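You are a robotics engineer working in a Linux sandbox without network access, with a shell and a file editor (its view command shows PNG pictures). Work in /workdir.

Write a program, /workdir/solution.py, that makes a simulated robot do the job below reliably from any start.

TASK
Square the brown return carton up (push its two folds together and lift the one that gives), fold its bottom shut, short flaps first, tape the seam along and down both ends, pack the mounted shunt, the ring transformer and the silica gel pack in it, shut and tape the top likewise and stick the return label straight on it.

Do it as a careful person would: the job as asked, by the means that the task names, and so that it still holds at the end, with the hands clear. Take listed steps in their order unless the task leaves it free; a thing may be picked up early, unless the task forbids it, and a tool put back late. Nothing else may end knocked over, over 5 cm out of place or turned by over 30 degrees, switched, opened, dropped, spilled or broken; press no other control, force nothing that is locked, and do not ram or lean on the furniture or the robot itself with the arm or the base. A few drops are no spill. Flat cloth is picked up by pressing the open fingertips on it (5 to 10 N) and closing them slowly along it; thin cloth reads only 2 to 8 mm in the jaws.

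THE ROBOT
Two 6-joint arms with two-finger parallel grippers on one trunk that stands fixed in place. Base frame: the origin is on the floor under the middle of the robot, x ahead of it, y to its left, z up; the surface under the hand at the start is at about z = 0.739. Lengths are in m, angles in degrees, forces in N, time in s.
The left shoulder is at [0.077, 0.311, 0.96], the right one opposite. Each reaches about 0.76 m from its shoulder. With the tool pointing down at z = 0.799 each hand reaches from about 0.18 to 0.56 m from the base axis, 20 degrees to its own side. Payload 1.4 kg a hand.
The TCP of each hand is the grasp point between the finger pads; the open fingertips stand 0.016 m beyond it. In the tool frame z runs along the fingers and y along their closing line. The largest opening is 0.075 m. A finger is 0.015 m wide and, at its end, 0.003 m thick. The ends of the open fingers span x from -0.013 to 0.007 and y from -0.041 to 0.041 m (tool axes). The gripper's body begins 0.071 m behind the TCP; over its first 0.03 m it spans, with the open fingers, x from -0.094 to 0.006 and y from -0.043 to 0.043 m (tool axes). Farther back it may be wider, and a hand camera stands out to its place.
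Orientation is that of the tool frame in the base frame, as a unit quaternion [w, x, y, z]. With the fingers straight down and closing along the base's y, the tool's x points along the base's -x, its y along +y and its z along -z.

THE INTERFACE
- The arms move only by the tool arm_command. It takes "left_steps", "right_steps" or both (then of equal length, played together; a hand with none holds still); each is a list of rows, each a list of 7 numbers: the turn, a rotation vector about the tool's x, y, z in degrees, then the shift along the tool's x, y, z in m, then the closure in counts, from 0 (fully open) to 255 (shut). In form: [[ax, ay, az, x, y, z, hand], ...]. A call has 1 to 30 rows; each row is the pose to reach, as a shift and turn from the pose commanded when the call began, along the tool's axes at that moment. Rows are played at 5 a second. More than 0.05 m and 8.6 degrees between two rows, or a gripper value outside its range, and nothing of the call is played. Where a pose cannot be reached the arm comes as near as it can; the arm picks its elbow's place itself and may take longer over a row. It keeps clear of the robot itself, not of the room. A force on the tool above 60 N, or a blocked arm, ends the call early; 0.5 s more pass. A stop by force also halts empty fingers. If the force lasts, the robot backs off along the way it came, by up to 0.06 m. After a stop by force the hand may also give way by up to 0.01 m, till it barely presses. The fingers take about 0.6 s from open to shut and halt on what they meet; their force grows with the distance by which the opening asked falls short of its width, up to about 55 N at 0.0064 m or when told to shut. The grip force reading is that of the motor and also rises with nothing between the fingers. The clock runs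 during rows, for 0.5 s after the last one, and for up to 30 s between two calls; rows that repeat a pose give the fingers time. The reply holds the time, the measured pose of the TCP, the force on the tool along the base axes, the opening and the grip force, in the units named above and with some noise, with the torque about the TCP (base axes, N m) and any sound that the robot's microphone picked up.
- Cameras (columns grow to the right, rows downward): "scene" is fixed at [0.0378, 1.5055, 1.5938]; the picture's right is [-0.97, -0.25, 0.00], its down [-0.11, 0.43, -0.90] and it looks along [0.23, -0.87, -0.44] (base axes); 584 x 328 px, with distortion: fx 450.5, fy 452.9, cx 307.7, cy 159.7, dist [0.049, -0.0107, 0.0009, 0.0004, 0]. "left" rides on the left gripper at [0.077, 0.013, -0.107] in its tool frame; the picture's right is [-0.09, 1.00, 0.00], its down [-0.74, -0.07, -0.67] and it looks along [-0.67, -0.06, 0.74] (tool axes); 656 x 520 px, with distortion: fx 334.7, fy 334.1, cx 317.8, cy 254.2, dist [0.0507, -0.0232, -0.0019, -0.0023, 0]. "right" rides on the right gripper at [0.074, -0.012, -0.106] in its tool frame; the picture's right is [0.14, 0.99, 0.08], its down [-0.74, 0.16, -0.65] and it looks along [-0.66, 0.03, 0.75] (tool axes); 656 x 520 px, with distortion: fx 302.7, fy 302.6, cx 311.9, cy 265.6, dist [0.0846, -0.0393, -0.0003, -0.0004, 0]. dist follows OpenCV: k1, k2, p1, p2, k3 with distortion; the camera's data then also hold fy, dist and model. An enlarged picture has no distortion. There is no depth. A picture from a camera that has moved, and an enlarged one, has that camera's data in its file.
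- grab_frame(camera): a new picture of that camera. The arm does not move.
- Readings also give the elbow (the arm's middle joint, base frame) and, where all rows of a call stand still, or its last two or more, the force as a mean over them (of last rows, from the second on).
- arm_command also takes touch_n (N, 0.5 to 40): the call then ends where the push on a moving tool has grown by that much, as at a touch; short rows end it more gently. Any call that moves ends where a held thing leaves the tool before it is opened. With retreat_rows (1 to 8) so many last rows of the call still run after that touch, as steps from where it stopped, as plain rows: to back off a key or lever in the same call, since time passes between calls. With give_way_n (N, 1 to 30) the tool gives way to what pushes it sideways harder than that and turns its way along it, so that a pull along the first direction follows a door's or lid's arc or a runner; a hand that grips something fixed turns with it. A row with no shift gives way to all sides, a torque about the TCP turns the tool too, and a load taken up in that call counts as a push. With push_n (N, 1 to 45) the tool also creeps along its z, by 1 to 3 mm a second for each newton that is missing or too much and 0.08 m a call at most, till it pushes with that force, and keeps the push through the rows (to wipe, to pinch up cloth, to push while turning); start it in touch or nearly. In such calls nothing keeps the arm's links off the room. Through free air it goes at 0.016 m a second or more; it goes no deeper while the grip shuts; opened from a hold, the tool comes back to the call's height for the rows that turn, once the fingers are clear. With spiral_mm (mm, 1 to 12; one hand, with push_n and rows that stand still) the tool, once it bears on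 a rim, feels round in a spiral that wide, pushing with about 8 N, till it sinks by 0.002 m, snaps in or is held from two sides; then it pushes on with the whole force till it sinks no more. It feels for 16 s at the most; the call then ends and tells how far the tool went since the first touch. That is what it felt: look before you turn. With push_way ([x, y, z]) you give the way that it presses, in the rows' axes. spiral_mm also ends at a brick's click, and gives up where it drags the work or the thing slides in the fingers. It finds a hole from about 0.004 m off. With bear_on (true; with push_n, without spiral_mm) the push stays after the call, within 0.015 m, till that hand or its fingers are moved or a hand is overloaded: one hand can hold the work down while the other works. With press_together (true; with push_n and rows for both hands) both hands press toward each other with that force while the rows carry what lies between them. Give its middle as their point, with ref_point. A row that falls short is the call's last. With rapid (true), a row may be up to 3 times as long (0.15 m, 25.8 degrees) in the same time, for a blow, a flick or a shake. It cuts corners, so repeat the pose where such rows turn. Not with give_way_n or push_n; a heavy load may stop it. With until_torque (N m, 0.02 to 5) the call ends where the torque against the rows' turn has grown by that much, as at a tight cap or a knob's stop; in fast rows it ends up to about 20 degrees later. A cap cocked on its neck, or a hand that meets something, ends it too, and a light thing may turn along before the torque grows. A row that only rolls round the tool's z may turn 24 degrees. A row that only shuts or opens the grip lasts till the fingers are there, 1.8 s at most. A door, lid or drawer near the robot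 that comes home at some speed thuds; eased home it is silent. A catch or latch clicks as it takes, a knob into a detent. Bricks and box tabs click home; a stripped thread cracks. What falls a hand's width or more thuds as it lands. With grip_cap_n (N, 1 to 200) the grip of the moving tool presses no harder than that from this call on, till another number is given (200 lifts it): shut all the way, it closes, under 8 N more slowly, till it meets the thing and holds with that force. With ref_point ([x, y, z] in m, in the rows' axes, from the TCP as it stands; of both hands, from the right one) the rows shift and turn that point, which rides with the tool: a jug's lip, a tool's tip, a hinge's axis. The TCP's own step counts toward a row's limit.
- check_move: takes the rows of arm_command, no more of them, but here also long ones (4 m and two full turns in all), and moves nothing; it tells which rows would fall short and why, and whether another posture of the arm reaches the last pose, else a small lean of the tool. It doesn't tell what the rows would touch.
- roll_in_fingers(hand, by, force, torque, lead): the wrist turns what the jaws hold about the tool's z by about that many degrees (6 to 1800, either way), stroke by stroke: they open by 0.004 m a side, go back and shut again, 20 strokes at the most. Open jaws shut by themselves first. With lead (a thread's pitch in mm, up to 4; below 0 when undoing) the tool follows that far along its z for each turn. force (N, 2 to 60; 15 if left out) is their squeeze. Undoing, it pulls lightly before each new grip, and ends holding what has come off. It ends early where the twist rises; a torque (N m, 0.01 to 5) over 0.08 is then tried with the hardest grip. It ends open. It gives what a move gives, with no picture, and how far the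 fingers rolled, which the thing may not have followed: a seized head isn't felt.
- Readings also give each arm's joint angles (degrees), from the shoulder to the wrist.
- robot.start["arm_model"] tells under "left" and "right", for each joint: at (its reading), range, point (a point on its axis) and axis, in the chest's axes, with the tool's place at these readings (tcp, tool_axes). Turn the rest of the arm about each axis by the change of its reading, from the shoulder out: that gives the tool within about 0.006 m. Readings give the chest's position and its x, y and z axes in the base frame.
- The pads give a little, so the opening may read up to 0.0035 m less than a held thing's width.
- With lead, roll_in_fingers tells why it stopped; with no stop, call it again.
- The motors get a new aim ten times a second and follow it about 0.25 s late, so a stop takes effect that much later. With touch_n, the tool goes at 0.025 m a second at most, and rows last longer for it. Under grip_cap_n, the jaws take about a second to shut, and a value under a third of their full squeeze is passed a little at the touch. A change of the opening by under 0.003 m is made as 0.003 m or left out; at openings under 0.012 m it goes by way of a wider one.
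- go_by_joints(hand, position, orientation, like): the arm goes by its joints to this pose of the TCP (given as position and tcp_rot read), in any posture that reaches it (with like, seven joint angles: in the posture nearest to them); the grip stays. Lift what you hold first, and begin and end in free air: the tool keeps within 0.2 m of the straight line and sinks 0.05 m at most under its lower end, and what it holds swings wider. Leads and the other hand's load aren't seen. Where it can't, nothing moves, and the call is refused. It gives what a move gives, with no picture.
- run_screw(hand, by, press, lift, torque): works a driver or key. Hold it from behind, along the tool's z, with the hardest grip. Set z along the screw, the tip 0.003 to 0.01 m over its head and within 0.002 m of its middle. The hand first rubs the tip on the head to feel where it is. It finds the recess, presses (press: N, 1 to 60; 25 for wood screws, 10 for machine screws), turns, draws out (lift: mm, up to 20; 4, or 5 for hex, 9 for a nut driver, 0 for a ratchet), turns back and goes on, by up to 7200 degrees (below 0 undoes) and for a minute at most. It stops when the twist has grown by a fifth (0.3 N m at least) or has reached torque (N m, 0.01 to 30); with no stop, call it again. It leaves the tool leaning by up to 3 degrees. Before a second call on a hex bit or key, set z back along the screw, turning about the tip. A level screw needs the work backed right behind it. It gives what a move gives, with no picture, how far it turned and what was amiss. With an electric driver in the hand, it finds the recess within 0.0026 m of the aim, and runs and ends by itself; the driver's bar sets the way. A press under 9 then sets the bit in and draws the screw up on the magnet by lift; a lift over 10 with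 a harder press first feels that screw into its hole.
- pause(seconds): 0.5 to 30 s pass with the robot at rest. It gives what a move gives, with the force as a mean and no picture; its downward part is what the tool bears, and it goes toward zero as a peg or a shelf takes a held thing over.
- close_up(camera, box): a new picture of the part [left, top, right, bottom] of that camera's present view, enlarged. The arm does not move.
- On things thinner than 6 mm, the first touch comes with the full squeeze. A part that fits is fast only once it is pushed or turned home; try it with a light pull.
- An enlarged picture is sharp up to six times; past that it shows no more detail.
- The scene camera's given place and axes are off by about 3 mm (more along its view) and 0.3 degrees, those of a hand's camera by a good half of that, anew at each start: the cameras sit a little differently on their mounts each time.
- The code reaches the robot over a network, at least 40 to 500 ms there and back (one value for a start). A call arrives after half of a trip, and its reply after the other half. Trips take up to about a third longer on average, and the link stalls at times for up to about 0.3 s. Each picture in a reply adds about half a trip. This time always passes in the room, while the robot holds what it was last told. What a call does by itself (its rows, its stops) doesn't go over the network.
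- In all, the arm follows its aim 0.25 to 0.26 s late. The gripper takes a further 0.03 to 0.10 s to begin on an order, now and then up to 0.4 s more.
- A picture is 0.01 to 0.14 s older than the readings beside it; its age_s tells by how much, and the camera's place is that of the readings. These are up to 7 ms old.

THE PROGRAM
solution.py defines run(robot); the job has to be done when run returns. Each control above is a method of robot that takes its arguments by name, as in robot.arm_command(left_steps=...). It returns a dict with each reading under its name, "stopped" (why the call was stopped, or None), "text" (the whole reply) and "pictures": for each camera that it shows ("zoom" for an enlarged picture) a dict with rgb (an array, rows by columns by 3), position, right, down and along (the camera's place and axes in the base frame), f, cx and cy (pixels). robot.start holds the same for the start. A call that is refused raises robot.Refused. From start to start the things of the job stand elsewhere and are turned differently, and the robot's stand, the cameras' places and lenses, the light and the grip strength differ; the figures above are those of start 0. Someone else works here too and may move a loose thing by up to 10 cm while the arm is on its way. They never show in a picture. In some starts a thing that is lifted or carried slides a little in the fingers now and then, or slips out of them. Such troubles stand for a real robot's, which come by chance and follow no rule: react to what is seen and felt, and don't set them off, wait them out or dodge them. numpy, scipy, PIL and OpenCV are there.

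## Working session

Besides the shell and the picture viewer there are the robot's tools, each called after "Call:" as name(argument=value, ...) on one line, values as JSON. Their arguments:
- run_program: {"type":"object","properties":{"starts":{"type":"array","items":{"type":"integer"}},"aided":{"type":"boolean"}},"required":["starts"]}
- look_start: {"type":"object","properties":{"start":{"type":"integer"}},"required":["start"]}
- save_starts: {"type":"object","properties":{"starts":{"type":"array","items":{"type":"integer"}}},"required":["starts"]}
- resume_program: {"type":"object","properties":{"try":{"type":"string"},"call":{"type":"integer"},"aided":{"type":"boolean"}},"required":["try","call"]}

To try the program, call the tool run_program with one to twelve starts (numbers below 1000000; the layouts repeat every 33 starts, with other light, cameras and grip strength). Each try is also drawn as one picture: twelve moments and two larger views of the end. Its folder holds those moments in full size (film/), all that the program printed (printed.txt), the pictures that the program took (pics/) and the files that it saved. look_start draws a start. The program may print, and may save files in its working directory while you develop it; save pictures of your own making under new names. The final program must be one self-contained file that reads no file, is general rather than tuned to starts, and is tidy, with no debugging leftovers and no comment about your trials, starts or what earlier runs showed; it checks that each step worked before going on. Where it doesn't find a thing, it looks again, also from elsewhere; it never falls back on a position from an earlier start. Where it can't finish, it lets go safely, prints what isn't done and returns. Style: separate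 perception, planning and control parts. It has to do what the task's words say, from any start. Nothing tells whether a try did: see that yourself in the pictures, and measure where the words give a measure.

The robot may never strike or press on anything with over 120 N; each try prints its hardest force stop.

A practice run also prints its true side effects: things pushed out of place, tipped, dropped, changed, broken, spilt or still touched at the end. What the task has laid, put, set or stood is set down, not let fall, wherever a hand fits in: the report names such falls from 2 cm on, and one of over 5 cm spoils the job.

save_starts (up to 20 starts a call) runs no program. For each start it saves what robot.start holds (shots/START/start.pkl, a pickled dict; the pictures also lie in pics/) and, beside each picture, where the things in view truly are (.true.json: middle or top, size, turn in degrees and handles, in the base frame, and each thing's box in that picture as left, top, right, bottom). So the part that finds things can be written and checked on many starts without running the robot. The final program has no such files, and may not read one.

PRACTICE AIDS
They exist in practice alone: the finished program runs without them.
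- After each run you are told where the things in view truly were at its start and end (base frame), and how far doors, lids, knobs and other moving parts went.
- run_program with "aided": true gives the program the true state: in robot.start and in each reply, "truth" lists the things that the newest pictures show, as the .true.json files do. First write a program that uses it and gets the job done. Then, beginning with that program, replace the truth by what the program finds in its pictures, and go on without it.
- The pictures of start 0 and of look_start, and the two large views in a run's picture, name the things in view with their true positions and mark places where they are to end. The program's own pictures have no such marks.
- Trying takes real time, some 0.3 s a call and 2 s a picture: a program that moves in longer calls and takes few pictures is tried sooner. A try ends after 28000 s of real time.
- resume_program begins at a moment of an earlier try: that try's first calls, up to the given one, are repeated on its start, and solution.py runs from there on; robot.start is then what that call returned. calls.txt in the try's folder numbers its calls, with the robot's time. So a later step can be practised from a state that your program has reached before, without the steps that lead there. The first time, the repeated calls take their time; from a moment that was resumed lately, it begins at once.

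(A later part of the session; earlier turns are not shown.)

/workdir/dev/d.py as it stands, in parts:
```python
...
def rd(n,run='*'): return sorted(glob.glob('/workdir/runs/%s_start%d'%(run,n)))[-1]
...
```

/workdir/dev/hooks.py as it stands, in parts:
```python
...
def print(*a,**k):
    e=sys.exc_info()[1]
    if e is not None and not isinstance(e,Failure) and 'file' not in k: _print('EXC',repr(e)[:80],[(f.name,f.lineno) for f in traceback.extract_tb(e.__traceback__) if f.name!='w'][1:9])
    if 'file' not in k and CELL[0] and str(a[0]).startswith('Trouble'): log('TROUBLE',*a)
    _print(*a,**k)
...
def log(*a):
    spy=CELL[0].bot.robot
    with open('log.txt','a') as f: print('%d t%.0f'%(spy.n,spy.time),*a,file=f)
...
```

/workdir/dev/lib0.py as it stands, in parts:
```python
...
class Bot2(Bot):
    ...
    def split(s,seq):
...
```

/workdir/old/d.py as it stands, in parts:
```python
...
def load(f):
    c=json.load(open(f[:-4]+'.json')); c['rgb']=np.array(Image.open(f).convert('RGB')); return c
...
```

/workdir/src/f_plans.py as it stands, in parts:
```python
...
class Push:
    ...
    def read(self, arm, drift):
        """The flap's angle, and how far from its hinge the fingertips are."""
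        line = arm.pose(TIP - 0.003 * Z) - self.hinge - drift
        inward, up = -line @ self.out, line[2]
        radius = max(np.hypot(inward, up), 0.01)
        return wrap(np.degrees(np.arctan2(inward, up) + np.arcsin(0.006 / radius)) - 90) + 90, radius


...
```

```bash
cd /workdir && cat dev/d.py dev/ed.py dev/lg.py dev/v.py dev/ttape.py
```

```text
import sys,glob,json,pickle,time
from PIL import Image
exec(''.join(open(f).read() for f in sorted(glob.glob('/workdir/src/*.py'))))
exec(open('/workdir/dev/hooks.py').read())
def loadpic(f):
    c=json.load(open(f[:-4]+'.json')); c['rgb']=np.array(Image.open(f).convert('RGB')); return c
def save(im,f='/workdir/dev/m.png'): Image.fromarray(im).save(f)
def truth(n):
    T={}
    for f in glob.glob(f'/workdir/shots/{n}/pics/*.true.json'):
        d=json.load(open(f)); d=d.get('things',d) if isinstance(d,dict) else d
        for t in d: T[t['name'].replace('brown return carton ','')]=t
    return T
def mont(ims,cols,sc=1):
    ims=[cv2.resize(i,None,fx=sc,fy=sc,interpolation=cv2.INTER_AREA if sc<1 else cv2.INTER_CUBIC) for i in ims]
    h=max(i.shape[0] for i in ims);w=max(i.shape[1] for i in ims); M=np.zeros((-(-len(ims)//cols)*h,cols*w,3),np.uint8)
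    for k,i in enumerate(ims): r,c=divmod(k,cols); M[r*h:r*h+i.shape[0],c*w:c*w+i.shape[1]]=i
    save(M)
def start_views(n):
    class R: start=pickle.load(open(f'/workdir/shots/{n}/start.pkl','rb'))
    b=Control(R); return b,{c:b.view(c,R.start['pictures'][c]) for c in('scene','left','right')}
def rd(n,run='*'): return sorted(glob.glob('/workdir/runs/%s_start%d'%(run,n)))[-1]
def V(n,k,run='*'):
    "view, believed carton, true carton, true things, arms, things"
    d=undump(sorted(glob.glob('/workdir/runs/%s_start%d/view_%04d.pkl'%(run,n,k)))[-1]); return (fat(d[0]),*d[1:])
def draw(im,v,boxes,col=(0,255,0)):
    for c in boxes.corners():
        if v.depth(c).min()>.02:
            p=v.project(c).astype(int)
            for i,j in itertools.combinations(range(8),2):
                if bin(i^j).count('1')==1 and (i&1 or boxes.H[:,2].max()>.003): cv2.line(im,tuple(map(int,p[i])),tuple(map(int,p[j])),col,1)
    return im
def tag(im,t): im=np.ascontiguousarray(im); cv2.putText(im,str(t),(4,30),0,1,(255,255,0),2); return im
def calls(n,a,b,run='*'):
    for k,st,kw,o in [(l[0],l[2],l[3],l[4]) for l in pickle.load(open(rd(n,run)+'/log.pkl','rb')) if a<=l[0]<=b and 'left_position' in l[4]]:
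        print(k,[s for s in st if s not in('_play','move','go','<lambda>')][-1],*['%s %s F%s w%.0f'%(h[0].upper() if h+'_steps' in kw else h[0],(np.array(o[h+'_position'])*1e3).round().astype(int),np.round(o[h+'_force']).astype(int),o[h+'_grip_width']*1e3) for h in HANDS],o.get('heard',''))
def tolds(n,run='*'):
    "call -> (told poses, reply)"
    T={}; out={}
    for k,f,st,kw,o in pickle.load(open(rd(n,run)+'/log.pkl','rb')):
        if f=='go_by_joints': w,x,y,z=kw['orientation']; T[kw['hand']]=Pose(kw['position'],Rotation.from_quat([x,y,z,w]).as_matrix())
        rows={h:Pose.row([T[h]*Pose(r[3:6],turn_matrix(r[:3])) for r in kw[h+'_steps']]) for h in T if h+'_steps' in kw}
        T.update({h:r[-1] for h,r in rows.items()}); out[k]=(dict(T),o,rows)
    return out
import glob
def sub(f,a,b,n=1):
    f=f if '/' in f else glob.glob('/workdir/src/%s_*.py'%f)[0]
    s=open(f).read(); assert a in s,(f,a); open(f,'w').write(s.replace(a,b) if n==0 else s.replace(a,b,n))
def redef(f,name,new):
    "replace a def/class (top level or method) by name"
    import re
    f=glob.glob('/workdir/src/%s_*.py'%f)[0]; L=open(f).read().split('\n')
    i=[k for k,l in enumerate(L) if re.match(r'\s*(def|class) %s\b'%name,l)]; assert len(i)==1,(name,i); i=i[0]
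    ind=len(L[i])-len(L[i].lstrip()); j=i+1
    while j<len(L) and (not L[j].strip() or len(L[j])-len(L[j].lstrip())>ind): j+=1
    if new.strip():
        while not L[j-1].strip(): j-=1
    open(f,'w').write('\n'.join(L[:i]+(new.strip('\n').split('\n') if new.strip() else [])+L[j:]))
# lg.py start step [maxlines]: condensed log of one step
import sys,glob,re
def show(n,k,mx=40):
    L=open(sorted(glob.glob('/workdir/runs/*_start%s'%n))[-1]+'/log.txt').read().split('\n'); on=False; out=[]
    for l in L:
        if '=====' in l: on=int(l.split()[3])==k; continue
        if not on or not l: continue
        w=l.split(None,2); t=re.sub(r'\s+',' ',w[2]).replace('[ ','[')
        if t.startswith('push'):
            m=re.match(r'push (\w)\w+ (\S+) r (\S+) F (\S+) \[(\S+) (\S+)',t); s='%s/r%s/F%.0f/d%d,%d'%(m[2],m[3],float(m[4]),float(m[5]),float(m[6]))
            if ' push' in out[-1]: out[-1]+=' '+s
            else: out.append(w[0]+' push'+m[1]+' '+s)
        elif t.startswith('FIT') and not ('-f' in sys.argv): pass
        elif t.startswith(('SNAP','>bend')) and not ('-s' in sys.argv): pass
        else: out.append(w[0]+' '+t[:130])
    print('--',n,k); print('\n'.join(out[:mx]))
for a in sys.argv[1:]:
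    if a[0]!='-': p=a.split(':'); show(p[0],*map(int,p[1:]))
# v.py start cols scale calls...  (views of the newest run; prefix s = snap)
exec(open('/workdir/dev/d.py').read())
ims=[]; n=int(sys.argv[1])
for a in sys.argv[4:]:
    if ':' in a: n,a=a.split(':'); n=int(n)
    if a[0]=='s':
        for f in sorted(glob.glob(rd(n)+'/snap_*%s*.jpg'%a[1:])): im=np.array(Image.open(f)); ims.append(tag(cv2.resize(im,(656,int(656*im.shape[0]/im.shape[1]))),f.split('snap_')[1][:-4]))
    else:
        v,c,*_=V(n,int(a.rstrip('c'))); im=v.rgb.copy()
        if a[-1]=='c': draw(im,v,c.panels)
        h,w=im.shape[:2]; an=np.degrees(np.arctan2(v.pose.R[2,0],-v.pose.R[2,1])); ims.append(tag(cv2.warpAffine(im,cv2.getRotationMatrix2D((w/2,h/2),180*(abs(an)>90),1),(w,h)),'%d:%s'%(n,a)))
mont(ims,int(sys.argv[2]),float(sys.argv[3]))
exec(open('/workdir/dev/d.py').read())
rows=[]
for a in sys.argv[1:]:
    n,k=map(int,a.split(':')); ims=[]
    c=V(n,k)[1]; S=seam_of(c); ks=[j for j in range(k-6,k+1) if os.path.exists(rd(n)+'/view_%04d.pkl'%j)]
    best=np.zeros((90,230,3),np.uint8); q=np.zeros((90,230))
    u,y=np.meshgrid(np.linspace(-.23,.23,230),np.linspace(.09,-.09,90)); E=LENGTH/2+CARD
    P=S(vectors(np.clip(u,-E,E),y,-np.maximum(abs(u)-E,0)))
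    for j in ks:
        v=V(n,j)[0]; N=np.where((abs(u)>E)[...,None],np.sign(u)[...,None]*S.R[:,0],Z); w=(N*unit(v.pose.p-P)).sum(2)*v.sees(P)
        im=v.sample(v.rgb,v.project(P)); m=w>q; best[m]=im[m]; q=np.maximum(q,w)
    rows.append(tag(cv2.resize(best,None,fx=2,fy=2),a))
mont(rows,3)
```

```bash
cd /workdir && ls runs/068_start67 | grep -v '^view_\|^snap_' | tr '\n' ' '; ls runs/068_start67/film | tr '\n' ' '; for n in 67 69 70 71 74 77 92 94; do echo "== $n"; grep -n "TAPED\|=====.*tape the\|TROUBLE.*tape" runs/068_start$n/log.txt | sed 's/^[0-9]*://' | cut -c1-70 | tr '\n' ';'; echo; done; df -h /workdir | tail -1; nproc
```

```text
1.ckpt 10.ckpt 11.ckpt 12.ckpt 13.ckpt 14.ckpt 2.ckpt 3.ckpt 4.ckpt 5.ckpt 6.ckpt 7.ckpt 8.ckpt 9.ckpt calls.txt ckpts.txt film film.png log.pkl log.txt pics printed.txt solution.py 00_0s.png 01_53s.png 02_131s.png 03_218s.png 04_344s.png 05_655s.png 06_816s.png 07_1119s.png 08_1380s.png 09_1698s.png 10_2321s.png 11_2563s.png == 67
419 t1033 ===== 4 tape the bottom;509 t1238 TAPED 1.0;509 t1238 TAPED 0.0;511 t1243 TAPED 0.0;513 t1246 TAPED 0.08333333333333333;513 t1246 TROUBLE Trouble while trying to tape the bottom: the tape do;592 t1426 TAPED 1.0;592 t1426 TAPED 1.0;592 t1426 TAPED None;594 t1431 TAPED 1.0;893 t2160 ===== 11 tape the top;960 t2324 TAPED 1.0;960 t2324 TAPED 1.0;960 t2324 TAPED None;962 t2331 TAPED 1.0;
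== 69
307 t728 ===== 4 tape the bottom;394 t920 TAPED 1.0;394 t920 TAPED 1.0;394 t920 TAPED None;396 t924 TAPED 1.0;681 t1567 ===== 11 tape the top;752 t1716 TAPED 1.0;752 t1716 TAPED 1.0;752 t1716 TAPED None;754 t1722 TAPED 1.0;
== 70
376 t849 ===== 4 tape the bottom;447 t998 TAPED 1.0;447 t998 TAPED 1.0;447 t998 TAPED None;449 t1003 TAPED 1.0;775 t1712 ===== 11 tape the top;844 t1860 TAPED 1.0;844 t1860 TAPED None;846 t1866 TAPED 1.0;846 t1866 TAPED None;848 t1869 TAPED 1.0;
== 71
283 t643 ===== 4 tape the bottom;372 t820 TAPED 0.9166666666666666;372 t820 TAPED 0.0;374 t825 TAPED 0.25;376 t827 TAPED 0.25;376 t827 TROUBLE Trouble while trying to tape the bottom: the tape doe;461 t991 TAPED 1.0;461 t991 TAPED 1.0;461 t991 TAPED None;463 t996 TAPED 1.0;924 t1953 ===== 11 tape the top;998 t2098 TAPED 1.0;998 t2098 TAPED 1.0;998 t2098 TAPED None;1000 t2102 TAPED 1.0;
== 74
469 t1152 ===== 4 tape the bottom;483 t1179 TROUBLE Trouble while trying to tape the bottom: the left ar;569 t1373 TAPED 1.0;569 t1373 TAPED 1.0;569 t1373 TAPED None;571 t1377 TAPED 1.0;866 t2080 ===== 11 tape the top;949 t2263 TAPED 1.0;949 t2263 TAPED 0.08333333333333333;951 t2268 TAPED 0.08333333333333333;953 t2271 TAPED 0.08333333333333333;953 t2271 TROUBLE Trouble while trying to tape the top: the tape does ;1037 t2457 TAPED 1.0;1037 t2457 TAPED 0.0;1039 t2461 TAPED 0.0;1041 t2464 TAPED 0.0;1041 t2464 TROUBLE Trouble while trying to tape the top: the tape does;1119 t2638 TAPED 1.0;1119 t2638 TAPED 1.0;1119 t2638 TAPED None;1121 t2644 TAPED 1.0;1192 t2850 TROUBLE Trouble while trying to put the tape gun back: the ;
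== 77
264 t671 ===== 4 tape the bottom;346 t859 TAPED 1.0;346 t859 TAPED 1.0;346 t859 TAPED None;348 t863 TAPED None;350 t866 TAPED None;699 t1692 ===== 11 tape the top;769 t1849 TAPED 1.0;769 t1849 TAPED None;771 t1855 TAPED 1.0;771 t1855 TAPED None;773 t1862 TAPED None;775 t1864 TAPED 1.0;
== 92
320 t769 ===== 4 tape the bottom;403 t955 TAPED 1.0;403 t955 TAPED 1.0;403 t955 TAPED None;405 t960 TAPED 1.0;742 t1742 ===== 11 tape the top;807 t1887 TAPED 1.0;807 t1887 TAPED 1.0;807 t1887 TAPED None;809 t1892 TAPED 1.0;
== 94
415 t993 ===== 4 tape the bottom;506 t1189 TAPED 1.0;506 t1189 TAPED 1.0;506 t1189 TAPED None;508 t1194 TAPED None;510 t1196 TAPED 1.0;821 t1895 ===== 11 tape the top;890 t2045 TAPED 1.0;890 t2045 TAPED 1.0;890 t2045 TAPED None;892 t2050 TAPED 1.0;
/dev/vda        252G  7.9G   74G  10% /
2
```

```bash
cd /workdir && grep -n "^def \|^class " src/d_finding.py && sed -n '/^def fit_carton/,$p' src/d_finding.py
```

```text
4:def block(x, y, z):
8:def disc(x, y, radius, z):
13:class Looks:
45:def closing(image, size):
49:def surface_kinds(view, pixels, step):
64:class Chart:
143:class Sighting:
150:def find_thing(name, views, table, near, within, taken=Boxes()):
163:def confirm_thing(thing, view):
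176:def find_table(views, inside):
207:def find_leaflet(views, desk):
227:def find_flat_carton(view, table, near):
244:def search_carton(views, carton, within, turns):
260:def fit_carton(views, carton, shift=0.015, shear=5.0, bend=5.0):
278:def rim_evidence(views, panels):
288:def search_flaps(views, carton):
297:def locate_carton(views, guesses):
311:def taped_share(views, carton, points, across):
def fit_carton(views, carton, shift=0.015, shear=5.0, bend=5.0):
    """The carton's state fitted to the edges in some pictures, and that fit."""
    upper = np.repeat([carton.upper_end == BOTTOM, carton.upper_end != BOTTOM], 4)

    def state(x):
        flaps = carton.flaps.copy()
        flaps[upper] += x[4:8]
        return Carton(carton.slide(carton.middle + [x[0], x[1], 0], x[2]) * carton.pose, carton.opening + x[3], flaps)

    def model(x):
        panels = state(x).panels
        return [panels.at(Pose(camera_error)) for camera_error in x[8:].reshape(-1, 3)]

    spread = [shift, shift, 400 * shift, shear] + [bend] * 4 + [0.0015] * 3 * len(views)
    fit = max((Fit(views, model, spread, seed=seed) for seed in range(2)), key=lambda f: f.share)
    return state(fit.x), fit


def rim_evidence(views, panels):
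    """How many more of the panels' rim points lie on an edge than would by chance."""
    total = 0.0
    for view in views:
        index, _, *rims = visible_rims(view, panels)
        if len(index):
            total += (rim_scores(view, *rims, 2).max(1) - 0.4).sum()
    return total


def search_flaps(views, carton):
    """The carton with each upper flap at the angle that agrees best with the pictures."""
    for side in (0, 2, 1, 3):
        states = [carton] + [carton.folded([side], angle) for angle in range(-18, 124, 3)]
        scores = np.array([rim_evidence(views, state.panels) for state in states])
        carton = states[np.argmax(scores + 4 * (np.arange(len(states)) == 0))]
    return carton


def locate_carton(views, guesses):
    """The carton's state and how much of its outline shows. It is as the first guess says, or one of them slid and sheared."""
    carton, fit = fit_carton(views, guesses[0])
    if fit.share < 0.65:
        sheared = [guesses[0].sheared(opening) for opening in (55, 70, 110, 125) if guesses[0].can_shear()]
        guesses = [search_carton(views, guess, 0.12, range(-45, 46, 9)) for guess in guesses + sheared]
        carton, fit = max([(carton, fit)] + [fit_carton(views, guess) for guess in guesses], key=lambda f: f[1].share)
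    if carton.upper_end is not None and carton.upper_flaps()[::2].min() < 75:
        guess = search_flaps(views, carton)
        if guess is not carton:
            carton, fit = fit_carton(views, guess, 0.005)
    return Carton(carton.pose, carton.opening, np.where(np.abs(carton.flaps) < 7, 0, carton.flaps)), fit.share


def taped_share(views, carton, points, across):
    """The share of these points on the carton that look unlike the bare card on both sides, or None if too few are in view."""
    taped, seen = np.zeros(len(points), bool), np.zeros(len(points), bool)
    for view in views:
        lanes = points[:, None] + np.outer([0.01, -0.048, 0.048], across)
        length, _, _, face = carton.panels.cast(view.pose.p, lanes[:, 0] - view.pose.p)
        clear = view.sees(lanes).all(1) & (length > 0.97) & ((face * unit(view.pose.p - points)).sum(1) > 0.25)
        colour = view.sample(view.colour, view.project(lanes))
        taped, seen = taped | clear & (norm(colour[:, 0] - colour[:, 1:].mean(1)) > 0.07), seen | clear
    return taped.sum() / seen.sum() if seen.mean() > 0.6 else None
```

```bash
cd /workdir && python3 dev/ttape.py 67:513 67:594 67:962 71:376 71:463 71:1000 74:953 74:1041 74:1121 69:396 69:754 70:449 70:848 77:350 77:775 92:405 92:809 94:510 94:892 74:571
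```

```text
(no output)
```

View /workdir/dev/m.png

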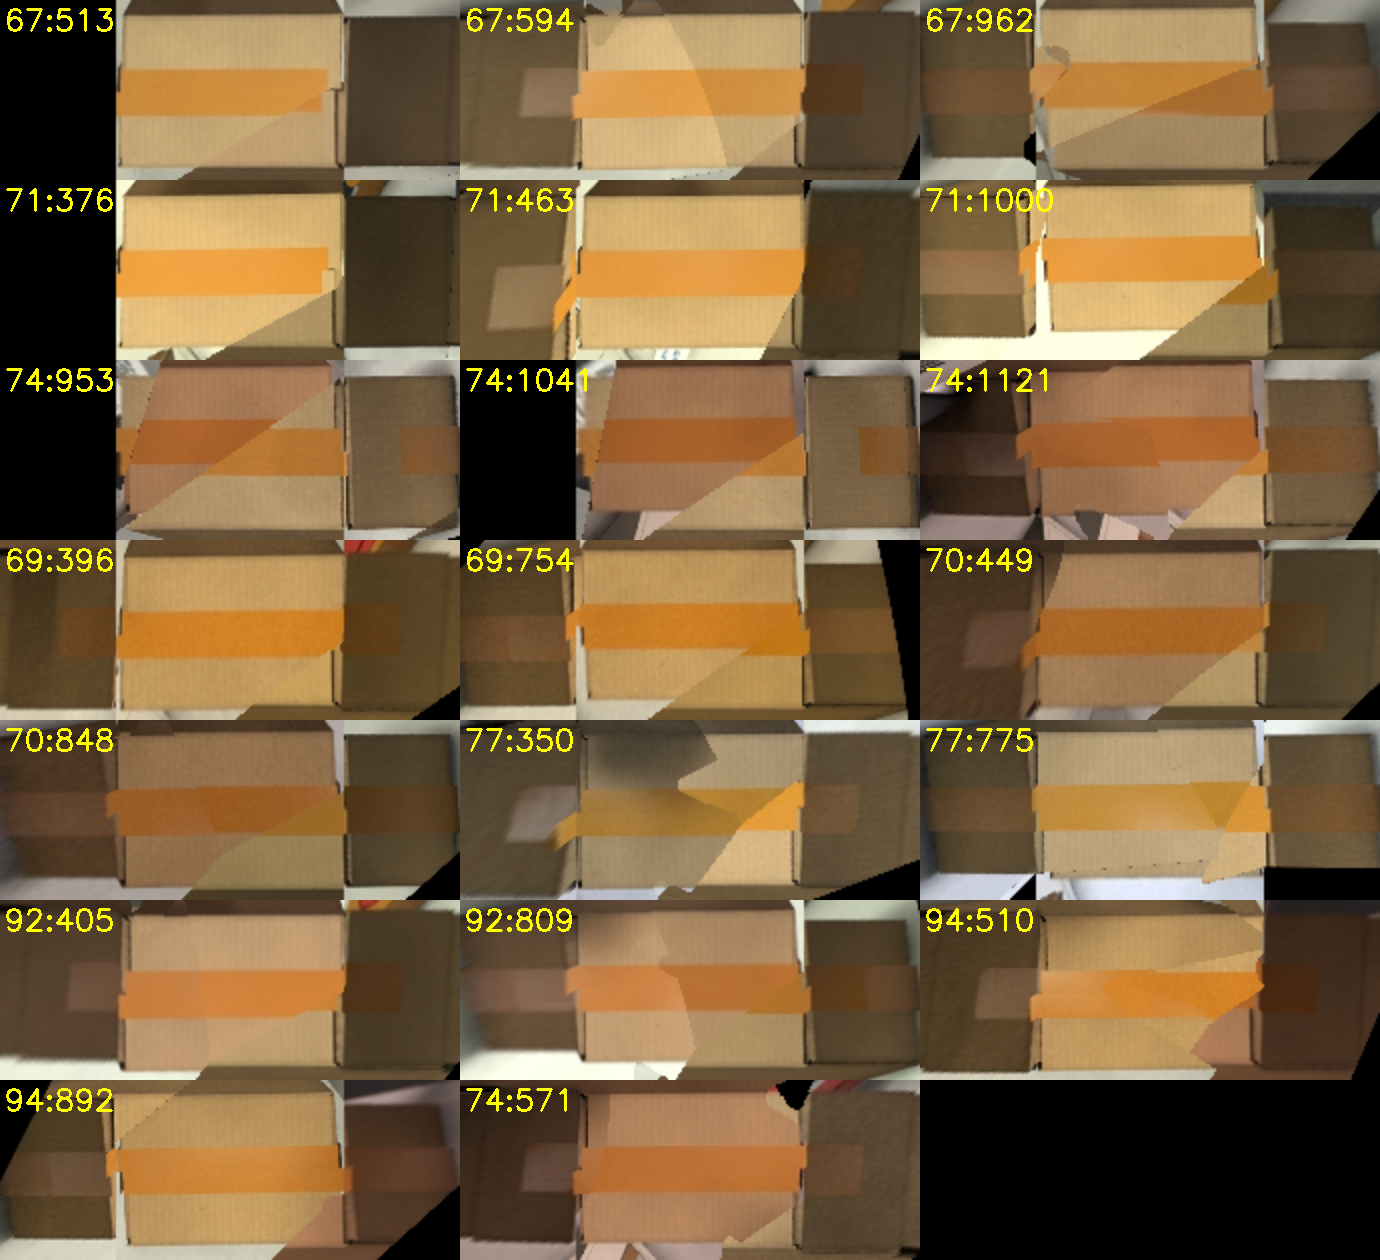

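```bash
cd /workdir && cat > dev/troll.py <<'EOF'
exec(open('/workdir/dev/d.py').read())
import re
for a in sys.argv[1:]:
    n,lo,hi=map(int,a.split(':')); L={l[0]:l for l in pickle.load(open(rd(n)+'/log.pkl','rb'))}; last=lo
    print('--',a)
    for l in open(rd(n)+'/log.txt'):
        k=int(l.split()[0])
        if lo<=k<=hi and (' roll' in l or 'HELD' in l):
            print(re.sub(r'\s+',' ',l).replace('[ ','['),[L[j][4].get('heard') for j in range(last+1,k+1) if j in L and L[j][4].get('heard')]); last=k
EOF
python3 dev/troll.py 67:419:513 71:283:376 74:866:953 69:307:394 | cut -c1-170
```

```text
-- 67:419:513
452 t1100 HELD hold tape gun [-2. -1. -6.]  []
455 t1110 roll (-0.133, -0.057, 0) [-133. 0. -59.] [-0.1 -0.4 -0.2]  []
456 t1112 roll (-0.125, -0.057, 0) [-122. 1. -58.] [4.7 -1.1 -1.2]  []
457 t1114 roll (-0.125, -0.057, 0) [-121. 1. -58.] [5.8 -1.2 -1.7]  []
458 t1115 roll (-0.125, -0.057, 0) [-120. 1. -58.] [7.1 -0.5 -1. ]  []
460 t1119 roll (-0.125, -0.014, 0) [-117. 2. -11.] [8.7 -1.5 -0.9]  ['rip', 'rip']
461 t1122 roll (-0.126, -0.014, 0) [-125. 3. -11.] [0.6 -2.5 -1.9]  []
462 t1124 roll (-0.132, 0.018, 0) [-128. 2. 18.] [-0. -0.7 0.2]  []
463 t1126 roll (-0.1, 0.016, 0) [-99. -1. 14.] [-0.1 -0.2 -0.1]  []
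464 t1128 roll (-0.1, 0.011, 0) [-99. -1. 11.] [-0.3 0.2 -5.2]  ['rip']
465 t1132 roll (-0.04, 0.011, 0) [-51. -0. 11.] [0.5 -0.8 -6.6]  ['rip']
471 t1151 roll (0.06, 0.011, 20) [57. 1. 11.] [-0.2 -1.3 -7.1]  ['rip, rip, rip, rip, rip']
473 t1155 roll (0.098, 0.011, 20) [97. -2. 10.] [0.3 -0.1 -6. ]  ['rip']
480 t1169 roll (0.098, 0.012, 20) [99. -5. 16.] [0.6 2.6 2.5]  []
481 t1174 roll (0.11, 0.022, 48) [112. -2. 24.] [-0.2 0.1 0.4]  []
482 t1177 roll (0.136, 0.018, 48) [137. -1. 20.] [1.3 1.3 0.7]  []
484 t1181 roll (0.132, -0.016, 48) [132. -1. -16.] [-0.6 -0.6 -0.5]  []
485 t1182 roll (0.125, -0.016, 48) [120. 2. -13.] [-4.7 -0.2 -0.7]  []
486 t1184 roll (0.125, -0.016, 48) [121. 3. -14.] [-4. 1.8 0.8]  []
487 t1185 roll (0.125, -0.016, 48) [119. 4. -14.] [-5.9 1.2 0.4]  []
489 t1189 roll (0.125, -0.057, 48) [119. 2. -57.] [-7.3 0.5 -0.1]  []
491 t1192 roll (0.125, -0.057, 41) [118. 2. -55.] [-10.7 -3.4 -3.4]  []
492 t1194 roll (0.125, -0.057, 36) [119. 1. -54.] [-11.5 -5.2 -5.1]  ['snap']
493 t1196 roll (0.125, -0.057, 36) [125. -5. -56.] [-2.9 -4.4 -4.7]  []
494 t1199 roll (0.15, -0.05, 40) [150. 1. -58.] [-0.2 -0. 0.3]  []
496 t1199 HELD cut tape gun [1. -3. -2.]  []
-- 71:283:376
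315 t700 HELD hold tape gun [0. -3. -0.]  []
321 t715 roll (-0.133, -0.057, 0) [-130. 2. -59.] [0.1 0.4 1.7]  []
322 t716 roll (-0.125, -0.057, 0) [-122. 0. -54.] [4.7 -0.6 -0.9]  ['rip']
323 t719 roll (-0.125, -0.014, 0) [-120. 3. -13.] [6. -0.1 0.5]  ['rip']
324 t721 roll (-0.126, -0.014, 0) [-127. 4. -10.] [-0.1 -0.4 1.9]  []
325 t723 roll (-0.132, 0.018, 0) [-131. 1. 19.] [-0.1 1.1 1.3]  []
326 t725 roll (-0.1, 0.016, 0) [-101. -2. 14.] [-0.1 -0. -0.5]  []
327 t726 roll (-0.1, 0.011, 0) [-103. -2. 12.] [-0.3 0.1 -5.7]  ['rip']
328 t729 roll (-0.04, 0.011, 0) [-53. -3. 12.] [0.6 0.2 -6. ]  ['rip']
334 t746 roll (0.06, 0.011, 20) [56. 0. 13.] [0.1 -0.4 -6.5]  ['rip, rip, rip, rip, rip, rip']
336 t750 roll (0.098, 0.011, 20) [94. -2. 12.] [0.6 0.5 -5.4]  ['rip']
343 t762 roll (0.098, 0.012, 20) [94. -4. 16.] [2.2 4.9 4.7]  []
344 t767 roll (0.11, 0.022, 48) [113. -1. 22.] [-1.7 -1.7 -1.3]  []
345 t769 roll (0.136, 0.018, 48) [138. -3. 22.] [1.2 1.2 0.8]  []
346 t771 roll (0.132, -0.016, 48) [134. -1. -16.] [0.9 1. 1. ]  []
347 t773 roll (0.125, -0.016, 48) [108. 8. -12.] [-1. 2.6 2.4]  []
348 t774 roll (0.125, -0.016, 48) [108. 8. -12.] [0.7 5.2 4.5]  []
349 t775 roll (0.125, -0.016, 48) [99. 14. -8.] [-1.6 2.2 2.3]  []
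352 t780 roll (0.125, -0.057, 48) [75. 15. -57.] [0.7 2.3 2.9]  []
354 t782 roll (0.125, -0.057, 41) [65. 15. -50.] [-2.3 0.5 0.5]  []
355 t784 roll (0.125, -0.057, 36) [61. 12. -50.] [-2.4 0.1 0.3]  ['snap']
356 t786 roll (0.125, -0.057, 36) [121. -16. -69.] [0.1 0.7 0.1]  []
357 t788 roll (0.15, -0.05, 40) [152. -18. -60.] [0.3 0.9 1.2]  []
359 t788 HELD cut tape gun [3. -5. 5.]  []
-- 74:866:953
885 t2113 HELD hold tape gun [-2. 2. -0.]  []
891 t2130 roll (-0.133, -0.057, 0) [-142. 0. -56.] [1.6 -0.3 -0.4]  []
892 t2132 roll (-0.125, -0.057, 0) [-137. 1. -56.] [5.7 1.8 1.1]  ['rip']
894 t2136 roll (-0.125, -0.014, 0) [-135. 1. -15.] [7.1 0.5 1.3]  ['rip']
895 t2138 roll (-0.126, -0.014, 0) [-122. -8. 4.] [0.4 -0.1 -2.5]  []
896 t2140 roll (-0.132, 0.018, 0) [-128. 1. 18.] [-0.1 0.3 0.5]  []
897 t2143 roll (-0.1, 0.016, 0) [-99. 1. 14.] [-0.1 -0.4 -0.4]  []
898 t2145 roll (-0.1, 0.011, 0) [-96. 6. 2.] [0.1 0.3 -3.3]  ['rip']
899 t2148 roll (-0.04, 0.011, 0) [-46. 3. 3.] [0.5 0. -5. ]  ['rip, rip']
906 t2169 roll (0.06, 0.011, 20) [61. -1. 6.] [1.4 2.9 -2. ]  ['rip, rip, rip, rip, rip', 'rip']
909 t2174 roll (0.098, 0.011, 20) [102. 9. -25.] [0.4 5.6 4.2]  ['rip, snap']
916 t2189 roll (0.098, 0.012, 20) [96. -2. -7.] [-2.1 -5.5 -4.7]  []
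917 t2195 roll (0.11, 0.022, 48) [112. -1. 23.] [-2.1 -2.4 -2.1]  []
918 t2197 roll (0.136, 0.018, 48) [136. 1. 15.] [-0. -0. 0.5]  []
920 t2201 roll (0.132, -0.016, 48) [131. 1. -17.] [-1.8 -1.1 -1.5]  []
921 t2203 roll (0.125, -0.016, 48) [97. 15. -9.] [-1.8 -0.8 -0.6]  []
922 t2204 roll (0.125, -0.016, 48) [97. 16. -9.] [0.4 2.2 2.6]  []
923 t2205 roll (0.125, -0.016, 48) [96. 16. -7.] [-1.6 2. 1.9]  []
926 t2211 roll (0.125, -0.057, 48) [97. 3. -57.] [-5.1 0.9 -1. ]  []
928 t2214 roll (0.125, -0.057, 41) [94. -3. -56.] [-6.9 -0.7 -1.3]  []
929 t2216 roll (0.125, -0.057, 36) [94. -7. -54.] [-8.6 -2.9 -4.1]  []
930 t2217 roll (0.125, -0.057, 31) [95. -16. -46.] [-9.1 -4. -5.3]  []
931 t2219 roll (0.125, -0.057, 26) [95. -23. -40.] [-9. -4. -5.7]  []
932 t2221 roll (0.125, -0.057, 21) [95. -31. -36.] [-9.3 -5.4 -7.4]  []
933 t2224 roll (0.125, -0.057, 36) [125. -16. -66.] [-0.6 -0.6 -0.7]  []
934 t2227 roll (0.15, -0.05, 40) [150. -14. -63.] [0. 0.7 0.4]  []
936 t2227 HELD cut tape gun [2. -3. 2.]  []
-- 69:307:394
340 t795 HELD hold tape gun [0. -4. -0.]  []
344 t809 roll (-0.133, -0.057, 0) [-133. -0. -60.] [-0. -0.1 -0.2]  []
345 t811 roll (-0.125, -0.057, 0) [-122. -1. -59.] [4.6 -0.7 -1.7]  []
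346 t812 roll (-0.125, -0.057, 0) [-119. 2. -59.] [6.1 -0.6 -0.6]  []
347 t813 roll (-0.125, -0.057, 0) [-116. 3. -60.] [7.3 0. 1.1]  []
350 t818 roll (-0.125, -0.014, 0) [-112. -1. -10.] [8. -2.2 -2.5]  ['rip', 'rip']
351 t820 roll (-0.126, -0.014, 0) [-126. -3. -7.] [0.4 -0.7 -0.2]  []
352 t822 roll (-0.132, 0.018, 0) [-129. 1. 17.] [-0. 0.2 0.5]  []
353 t825 roll (-0.1, 0.016, 0) [-100. -3. 17.] [-0.1 0.6 0.4]  []
354 t826 roll (-0.1, 0.011, 0) [-102. -3. 14.] [-0.3 1.6 -4.3]  ['rip']
355 t830 roll (-0.04, 0.011, 0) [-50. -2. 13.] [0.5 -0.2 -6.2]  ['rip, rip']
361 t848 roll (0.06, 0.011, 20) [57. -1. 13.] [0.1 -0.2 -6.2]  ['rip, rip, rip, rip, rip']
362 t850 roll (0.098, 0.011, 20) [95. 2. 13.] [-0.3 -2.2 -7.7]  ['rip']
369 t864 roll (0.098, 0.012, 20) [95. 0. 15.] [-0.8 -2.4 -2.8]  []
370 t869 roll (0.11, 0.022, 48) [114. -2. 24.] [-1.4 -1.5 -1.2]  ['rip']
371 t871 roll (0.136, 0.018, 48) [139. 1. 16.] [-1. -1.1 -0.8]  []
372 t874 roll (0.132, -0.016, 48) [135. -1. -15.] [-1.1 -1. -0.3]  []
373 t875 roll (0.125, -0.016, 48) [119. 4. -11.] [-6.1 -2.1 -2.2]  ['rip']
375 t879 roll (0.125, -0.057, 48) [119. 2. -58.] [-5.6 -0.9 -0.3]  ['rip']
377 t881 roll (0.125, -0.057, 41) [117. 1. -58.] [-6.4 -1.7 -1.8]  ['snap']
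378 t883 roll (0.125, -0.057, 36) [129. -4. -62.] [0.3 1.5 1.3]  []
379 t886 roll (0.15, -0.05, 40) [153. -1. -58.] [-0.9 -1. -0.7]  []
381 t886 HELD cut tape gun [3. -5. 6.]  []
```

```bash
cd /workdir && python3 dev/v.py 67 3 0.75 sdown_the_wall 71:sdown_the_wall; grep -h "SNAP\|CARTON" runs/068_start67/log.txt | awk '$1>415 && $1<596' | cut -c1-140;  grep -h "SNAP\|CARTON\|NOTE" runs/068_start71/log.txt | awk '$1>280 && $1<465' | cut -c1-200; grep -h "SNAP\|CARTON\|NOTE" runs/068_start74/log.txt | awk '$1>860 && $1<1125' | cut -c1-200
```

```text
418 t1029 CARTON [ 0.464 -0.045  0.879] yaw -30 up 0 op 87 fl [50 90 53 87  0  0  0  0]
451 t1100 SNAP hold_shut [ 0.458 -0.054  0.879] yaw -28 up 0 op 87 fl [90 91 90 90  1  0  0  0]
453 t1100 SNAP hold_shut [ 0.458 -0.054  0.879] yaw -28 up 0 op 87 fl [90 91 90 90  1  0  0  0]
466 t1132 SNAP up_the_wall [ 0.458 -0.054  0.879] yaw -27 up 0 op 87 fl [90 91 90 90  1  0  0  0]
490 t1189 SNAP down_the_wall [ 0.458 -0.055  0.879] yaw -28 up 0 op 87 fl [90 91 90 90  1  0  0  0]
495 t1199 SNAP cut [ 0.458 -0.055  0.879] yaw -28 up 0 op 88 fl [90 91 90 90  1  0  0  0]
497 t1199 SNAP cut [ 0.458 -0.055  0.879] yaw -28 up 0 op 88 fl [90 91 90 90  1  0  0  0]
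509 t1238 CARTON [ 0.459 -0.057  0.879] yaw -28 up 0 op 88 fl [89 89 87 87  0  0  0  0]
518 t1256 CARTON [ 0.459 -0.054  0.879] yaw -28 up 0 op 88 fl [89 89 88 84  0  0  0  0]
534 t1288 SNAP hold_shut [ 0.462 -0.06   0.879] yaw -28 up 0 op 88 fl [90 91 90 90  1  0  0  0]
536 t1288 SNAP hold_shut [ 0.462 -0.06   0.879] yaw -28 up 0 op 88 fl [90 91 90 90  1  0  0  0]
550 t1325 SNAP up_the_wall [ 0.462 -0.061  0.879] yaw -28 up 0 op 88 fl [90 91 90 90  1  0  0  0]
573 t1382 SNAP down_the_wall [ 0.461 -0.061  0.879] yaw -28 up 0 op 88 fl [90 91 90 90  1  0  0  0]
578 t1391 SNAP cut [ 0.462 -0.061  0.879] yaw -28 up 0 op 88 fl [90 91 90 90  1  0  0  0]
580 t1391 SNAP cut [ 0.462 -0.06   0.879] yaw -28 up 0 op 88 fl [90 91 90 90  1  0  0  0]
592 t1426 CARTON [ 0.461 -0.062  0.879] yaw -28 up 0 op 88 fl [87 89 86 84  0  0  0  0]
282 t640 CARTON [ 0.485 -0.062  0.873] yaw -30 up 0 op 87 fl [53 89 51 87  0  0  0  8]
314 t700 SNAP hold_shut [ 0.484 -0.062  0.874] yaw -30 up 0 op 87 fl [90 92 90 91  1  0 -1  0]
316 t700 SNAP hold_shut [ 0.484 -0.062  0.874] yaw -30 up 0 op 87 fl [90 92 90 91  1  0 -1  0]
322 t716 NOTE heard rip
323 t719 NOTE heard rip
327 t726 NOTE heard rip
328 t729 NOTE heard rip
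329 t729 SNAP up_the_wall [ 0.484 -0.062  0.874] yaw -30 up 0 op 88 fl [90 92 90 91  1  0 -1  0]
333 t745 NOTE heard rip, rip, rip, rip, rip, rip
335 t749 NOTE heard rip
353 t780 SNAP down_the_wall [ 0.522 -0.088  0.874] yaw -26 up 0 op 88 fl [90 92 90 91  1  0  0  0]
355 t784 NOTE heard snap
358 t788 SNAP cut [ 0.534 -0.094  0.874] yaw -26 up 0 op 88 fl [90 92 90 91  1  0  0  0]
360 t788 SNAP cut [ 0.534 -0.094  0.874] yaw -26 up 0 op 88 fl [90 92 90 91  1  0  0  0]
372 t820 CARTON [ 0.513 -0.087  0.873] yaw -28 up 0 op 88 fl [88 90 89 88  0  0  0  8]
381 t835 CARTON [ 0.514 -0.088  0.873] yaw -28 up 0 op 88 fl [89 89 88 86  0  0  0  8]
397 t861 SNAP hold_shut [ 0.522 -0.093  0.874] yaw -28 up 0 op 88 fl [90 92 90 91  0  0  0  0]
399 t861 SNAP hold_shut [ 0.522 -0.093  0.874] yaw -28 up 0 op 88 fl [90 92 90 91  0  0  0  0]
408 t881 NOTE heard rip, rip
409 t882 NOTE heard rip
412 t889 NOTE heard rip
416 t896 NOTE heard rip, rip
417 t896 SNAP up_the_wall [ 0.521 -0.093  0.874] yaw -27 up 0 op 88 fl [90 92 90 91  0  0  0  0]
421 t911 NOTE heard rip, rip, rip, rip, rip
422 t913 NOTE heard rip
424 t916 NOTE heard rip
438 t943 NOTE heard rip
439 t946 NOTE heard rip
442 t948 SNAP down_the_wall [ 0.524 -0.098  0.874] yaw -26 up 0 op 88 fl [90 92 90 91  0  0  0  0]
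444 t952 NOTE heard snap
447 t956 SNAP cut [ 0.538 -0.11   0.874] yaw -27 up 0 op 88 fl [90 92 90 91  0  0  0  0]
449 t956 SNAP cut [ 0.538 -0.11   0.874] yaw -27 up 0 op 88 fl [90 92 90 91  0  0  0  0]
461 t991 CARTON [ 0.546 -0.113  0.873] yaw -26 up 0 op 87 fl [79 89 87 85  0  0  0  8]
865 t2076 CARTON [ 0.467 -0.047  0.805] yaw 150 up 1 op 87 fl [88 88 86 83 46 93 53 89]
884 t2113 SNAP hold_shut [ 0.478 -0.051  0.8  ] yaw 151 up 1 op 88 fl [90 90 90 90 88 95 90 91]
886 t2113 SNAP hold_shut [ 0.478 -0.051  0.8  ] yaw 151 up 1 op 88 fl [90 90 90 90 88 95 90 91]
892 t2132 NOTE heard rip
893 t2134 NOTE heard rip
898 t2145 NOTE heard rip
899 t2148 NOTE heard rip, rip
900 t2148 SNAP up_the_wall [ 0.478 -0.051  0.8  ] yaw 151 up 1 op 88 fl [90 90 90 90 90 95 90 91]
904 t2165 NOTE heard rip, rip, rip, rip, rip
905 t2167 NOTE heard rip
907 t2171 NOTE heard rip, snap
927 t2211 SNAP down_the_wall [ 0.497 -0.047  0.8  ] yaw 146 up 1 op 88 fl [90 90 90 90 90 95 90 91]
935 t2227 SNAP cut [ 0.499 -0.048  0.8  ] yaw 147 up 1 op 88 fl [90 90 90 90 90 95 90 91]
937 t2227 SNAP cut [ 0.499 -0.048  0.8  ] yaw 147 up 1 op 88 fl [90 90 90 90 90 95 90 91]
949 t2263 CARTON [ 0.498 -0.054  0.805] yaw 146 up 1 op 87 fl [88 88 86 83 88 86 86 90]
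958 t2280 CARTON [ 0.497 -0.053  0.805] yaw 147 up 1 op 87 fl [88 88 86 83 86 82 88 91]
975 t2314 SNAP hold_shut [ 0.517 -0.059  0.8  ] yaw 147 up 1 op 88 fl [90 90 90 90 90 95 90 91]
977 t2314 SNAP hold_shut [ 0.517 -0.059  0.8  ] yaw 147 up 1 op 88 fl [90 90 90 90 90 95 90 91]
983 t2335 NOTE heard rip
984 t2337 NOTE heard rip
986 t2341 NOTE heard rip
989 t2348 NOTE heard rip
990 t2351 NOTE heard rip
991 t2351 SNAP up_the_wall [ 0.517 -0.059  0.8  ] yaw 147 up 1 op 88 fl [90 90 90 90 90 95 90 91]
992 t2355 NOTE heard rip
995 t2368 NOTE heard rip, rip, rip, rip
996 t2370 NOTE heard rip
998 t2374 NOTE heard rip
999 t2376 NOTE heard snap
1016 t2413 NOTE heard rip
1018 t2414 SNAP down_the_wall [ 0.519 -0.058  0.8  ] yaw 146 up 1 op 88 fl [90 90 90 90 90 95 90 91]
1020 t2419 NOTE heard snap
1023 t2423 SNAP cut [ 0.523 -0.059  0.8  ] yaw 144 up 1 op 88 fl [90 90 90 90 90 95 90 91]
1025 t2423 SNAP cut [ 0.523 -0.059  0.8  ] yaw 144 up 1 op 88 fl [90 90 90 90 90 95 90 91]
1037 t2457 CARTON [ 0.521 -0.064  0.805] yaw 143 up 1 op 87 fl [88 88 86 83 89 86 88 90]
1046 t2475 CARTON [ 0.521 -0.063  0.805] yaw 143 up 1 op 87 fl [88 88 86 83 88 86 87 90]
1063 t2508 SNAP hold_shut [ 0.524 -0.059  0.8  ] yaw 143 up 1 op 88 fl [90 90 90 90 90 95 90 91]
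1065 t2508 SNAP hold_shut [ 0.524 -0.059  0.8  ] yaw 143 up 1 op 88 fl [90 90 90 90 90 95 90 91]
1070 t2525 NOTE heard rip
1071 t2528 NOTE heard rip
1077 t2539 NOTE heard rip
1078 t2542 NOTE heard rip
1079 t2542 SNAP up_the_wall [ 0.524 -0.059  0.8  ] yaw 143 up 1 op 88 fl [90 90 90 90 90 95 90 91]
1083 t2560 NOTE heard rip, rip, rip, rip, rip
1084 t2561 NOTE heard rip
1086 t2565 NOTE heard rip
1094 t2585 NOTE the left forearm leant on something, up to 8 N 
1095 t2588 NOTE the left forearm leant on something, up to 12 N 
1098 t2593 NOTE heard rip
1099 t2596 NOTE heard rip
1100 t2597 NOTE heard snap, rip
1101 t2597 SNAP down_the_wall [ 0.526 -0.058  0.8  ] yaw 142 up 1 op 88 fl [90 90 90 90 90 95 90 91]
1103 t2602 NOTE heard snap
1106 t2606 SNAP cut [ 0.527 -0.058  0.8  ] yaw 142 up 1 op 88 fl [90 90 90 90 90 95 90 91]
1108 t2606 SNAP cut [ 0.527 -0.058  0.8  ] yaw 142 up 1 op 88 fl [90 90 90 90 90 95 90 91]
1119 t2638 CARTON [ 0.525 -0.063  0.805] yaw 141 up 1 op 87 fl [88 88 86 83 89 84 88 90]
```

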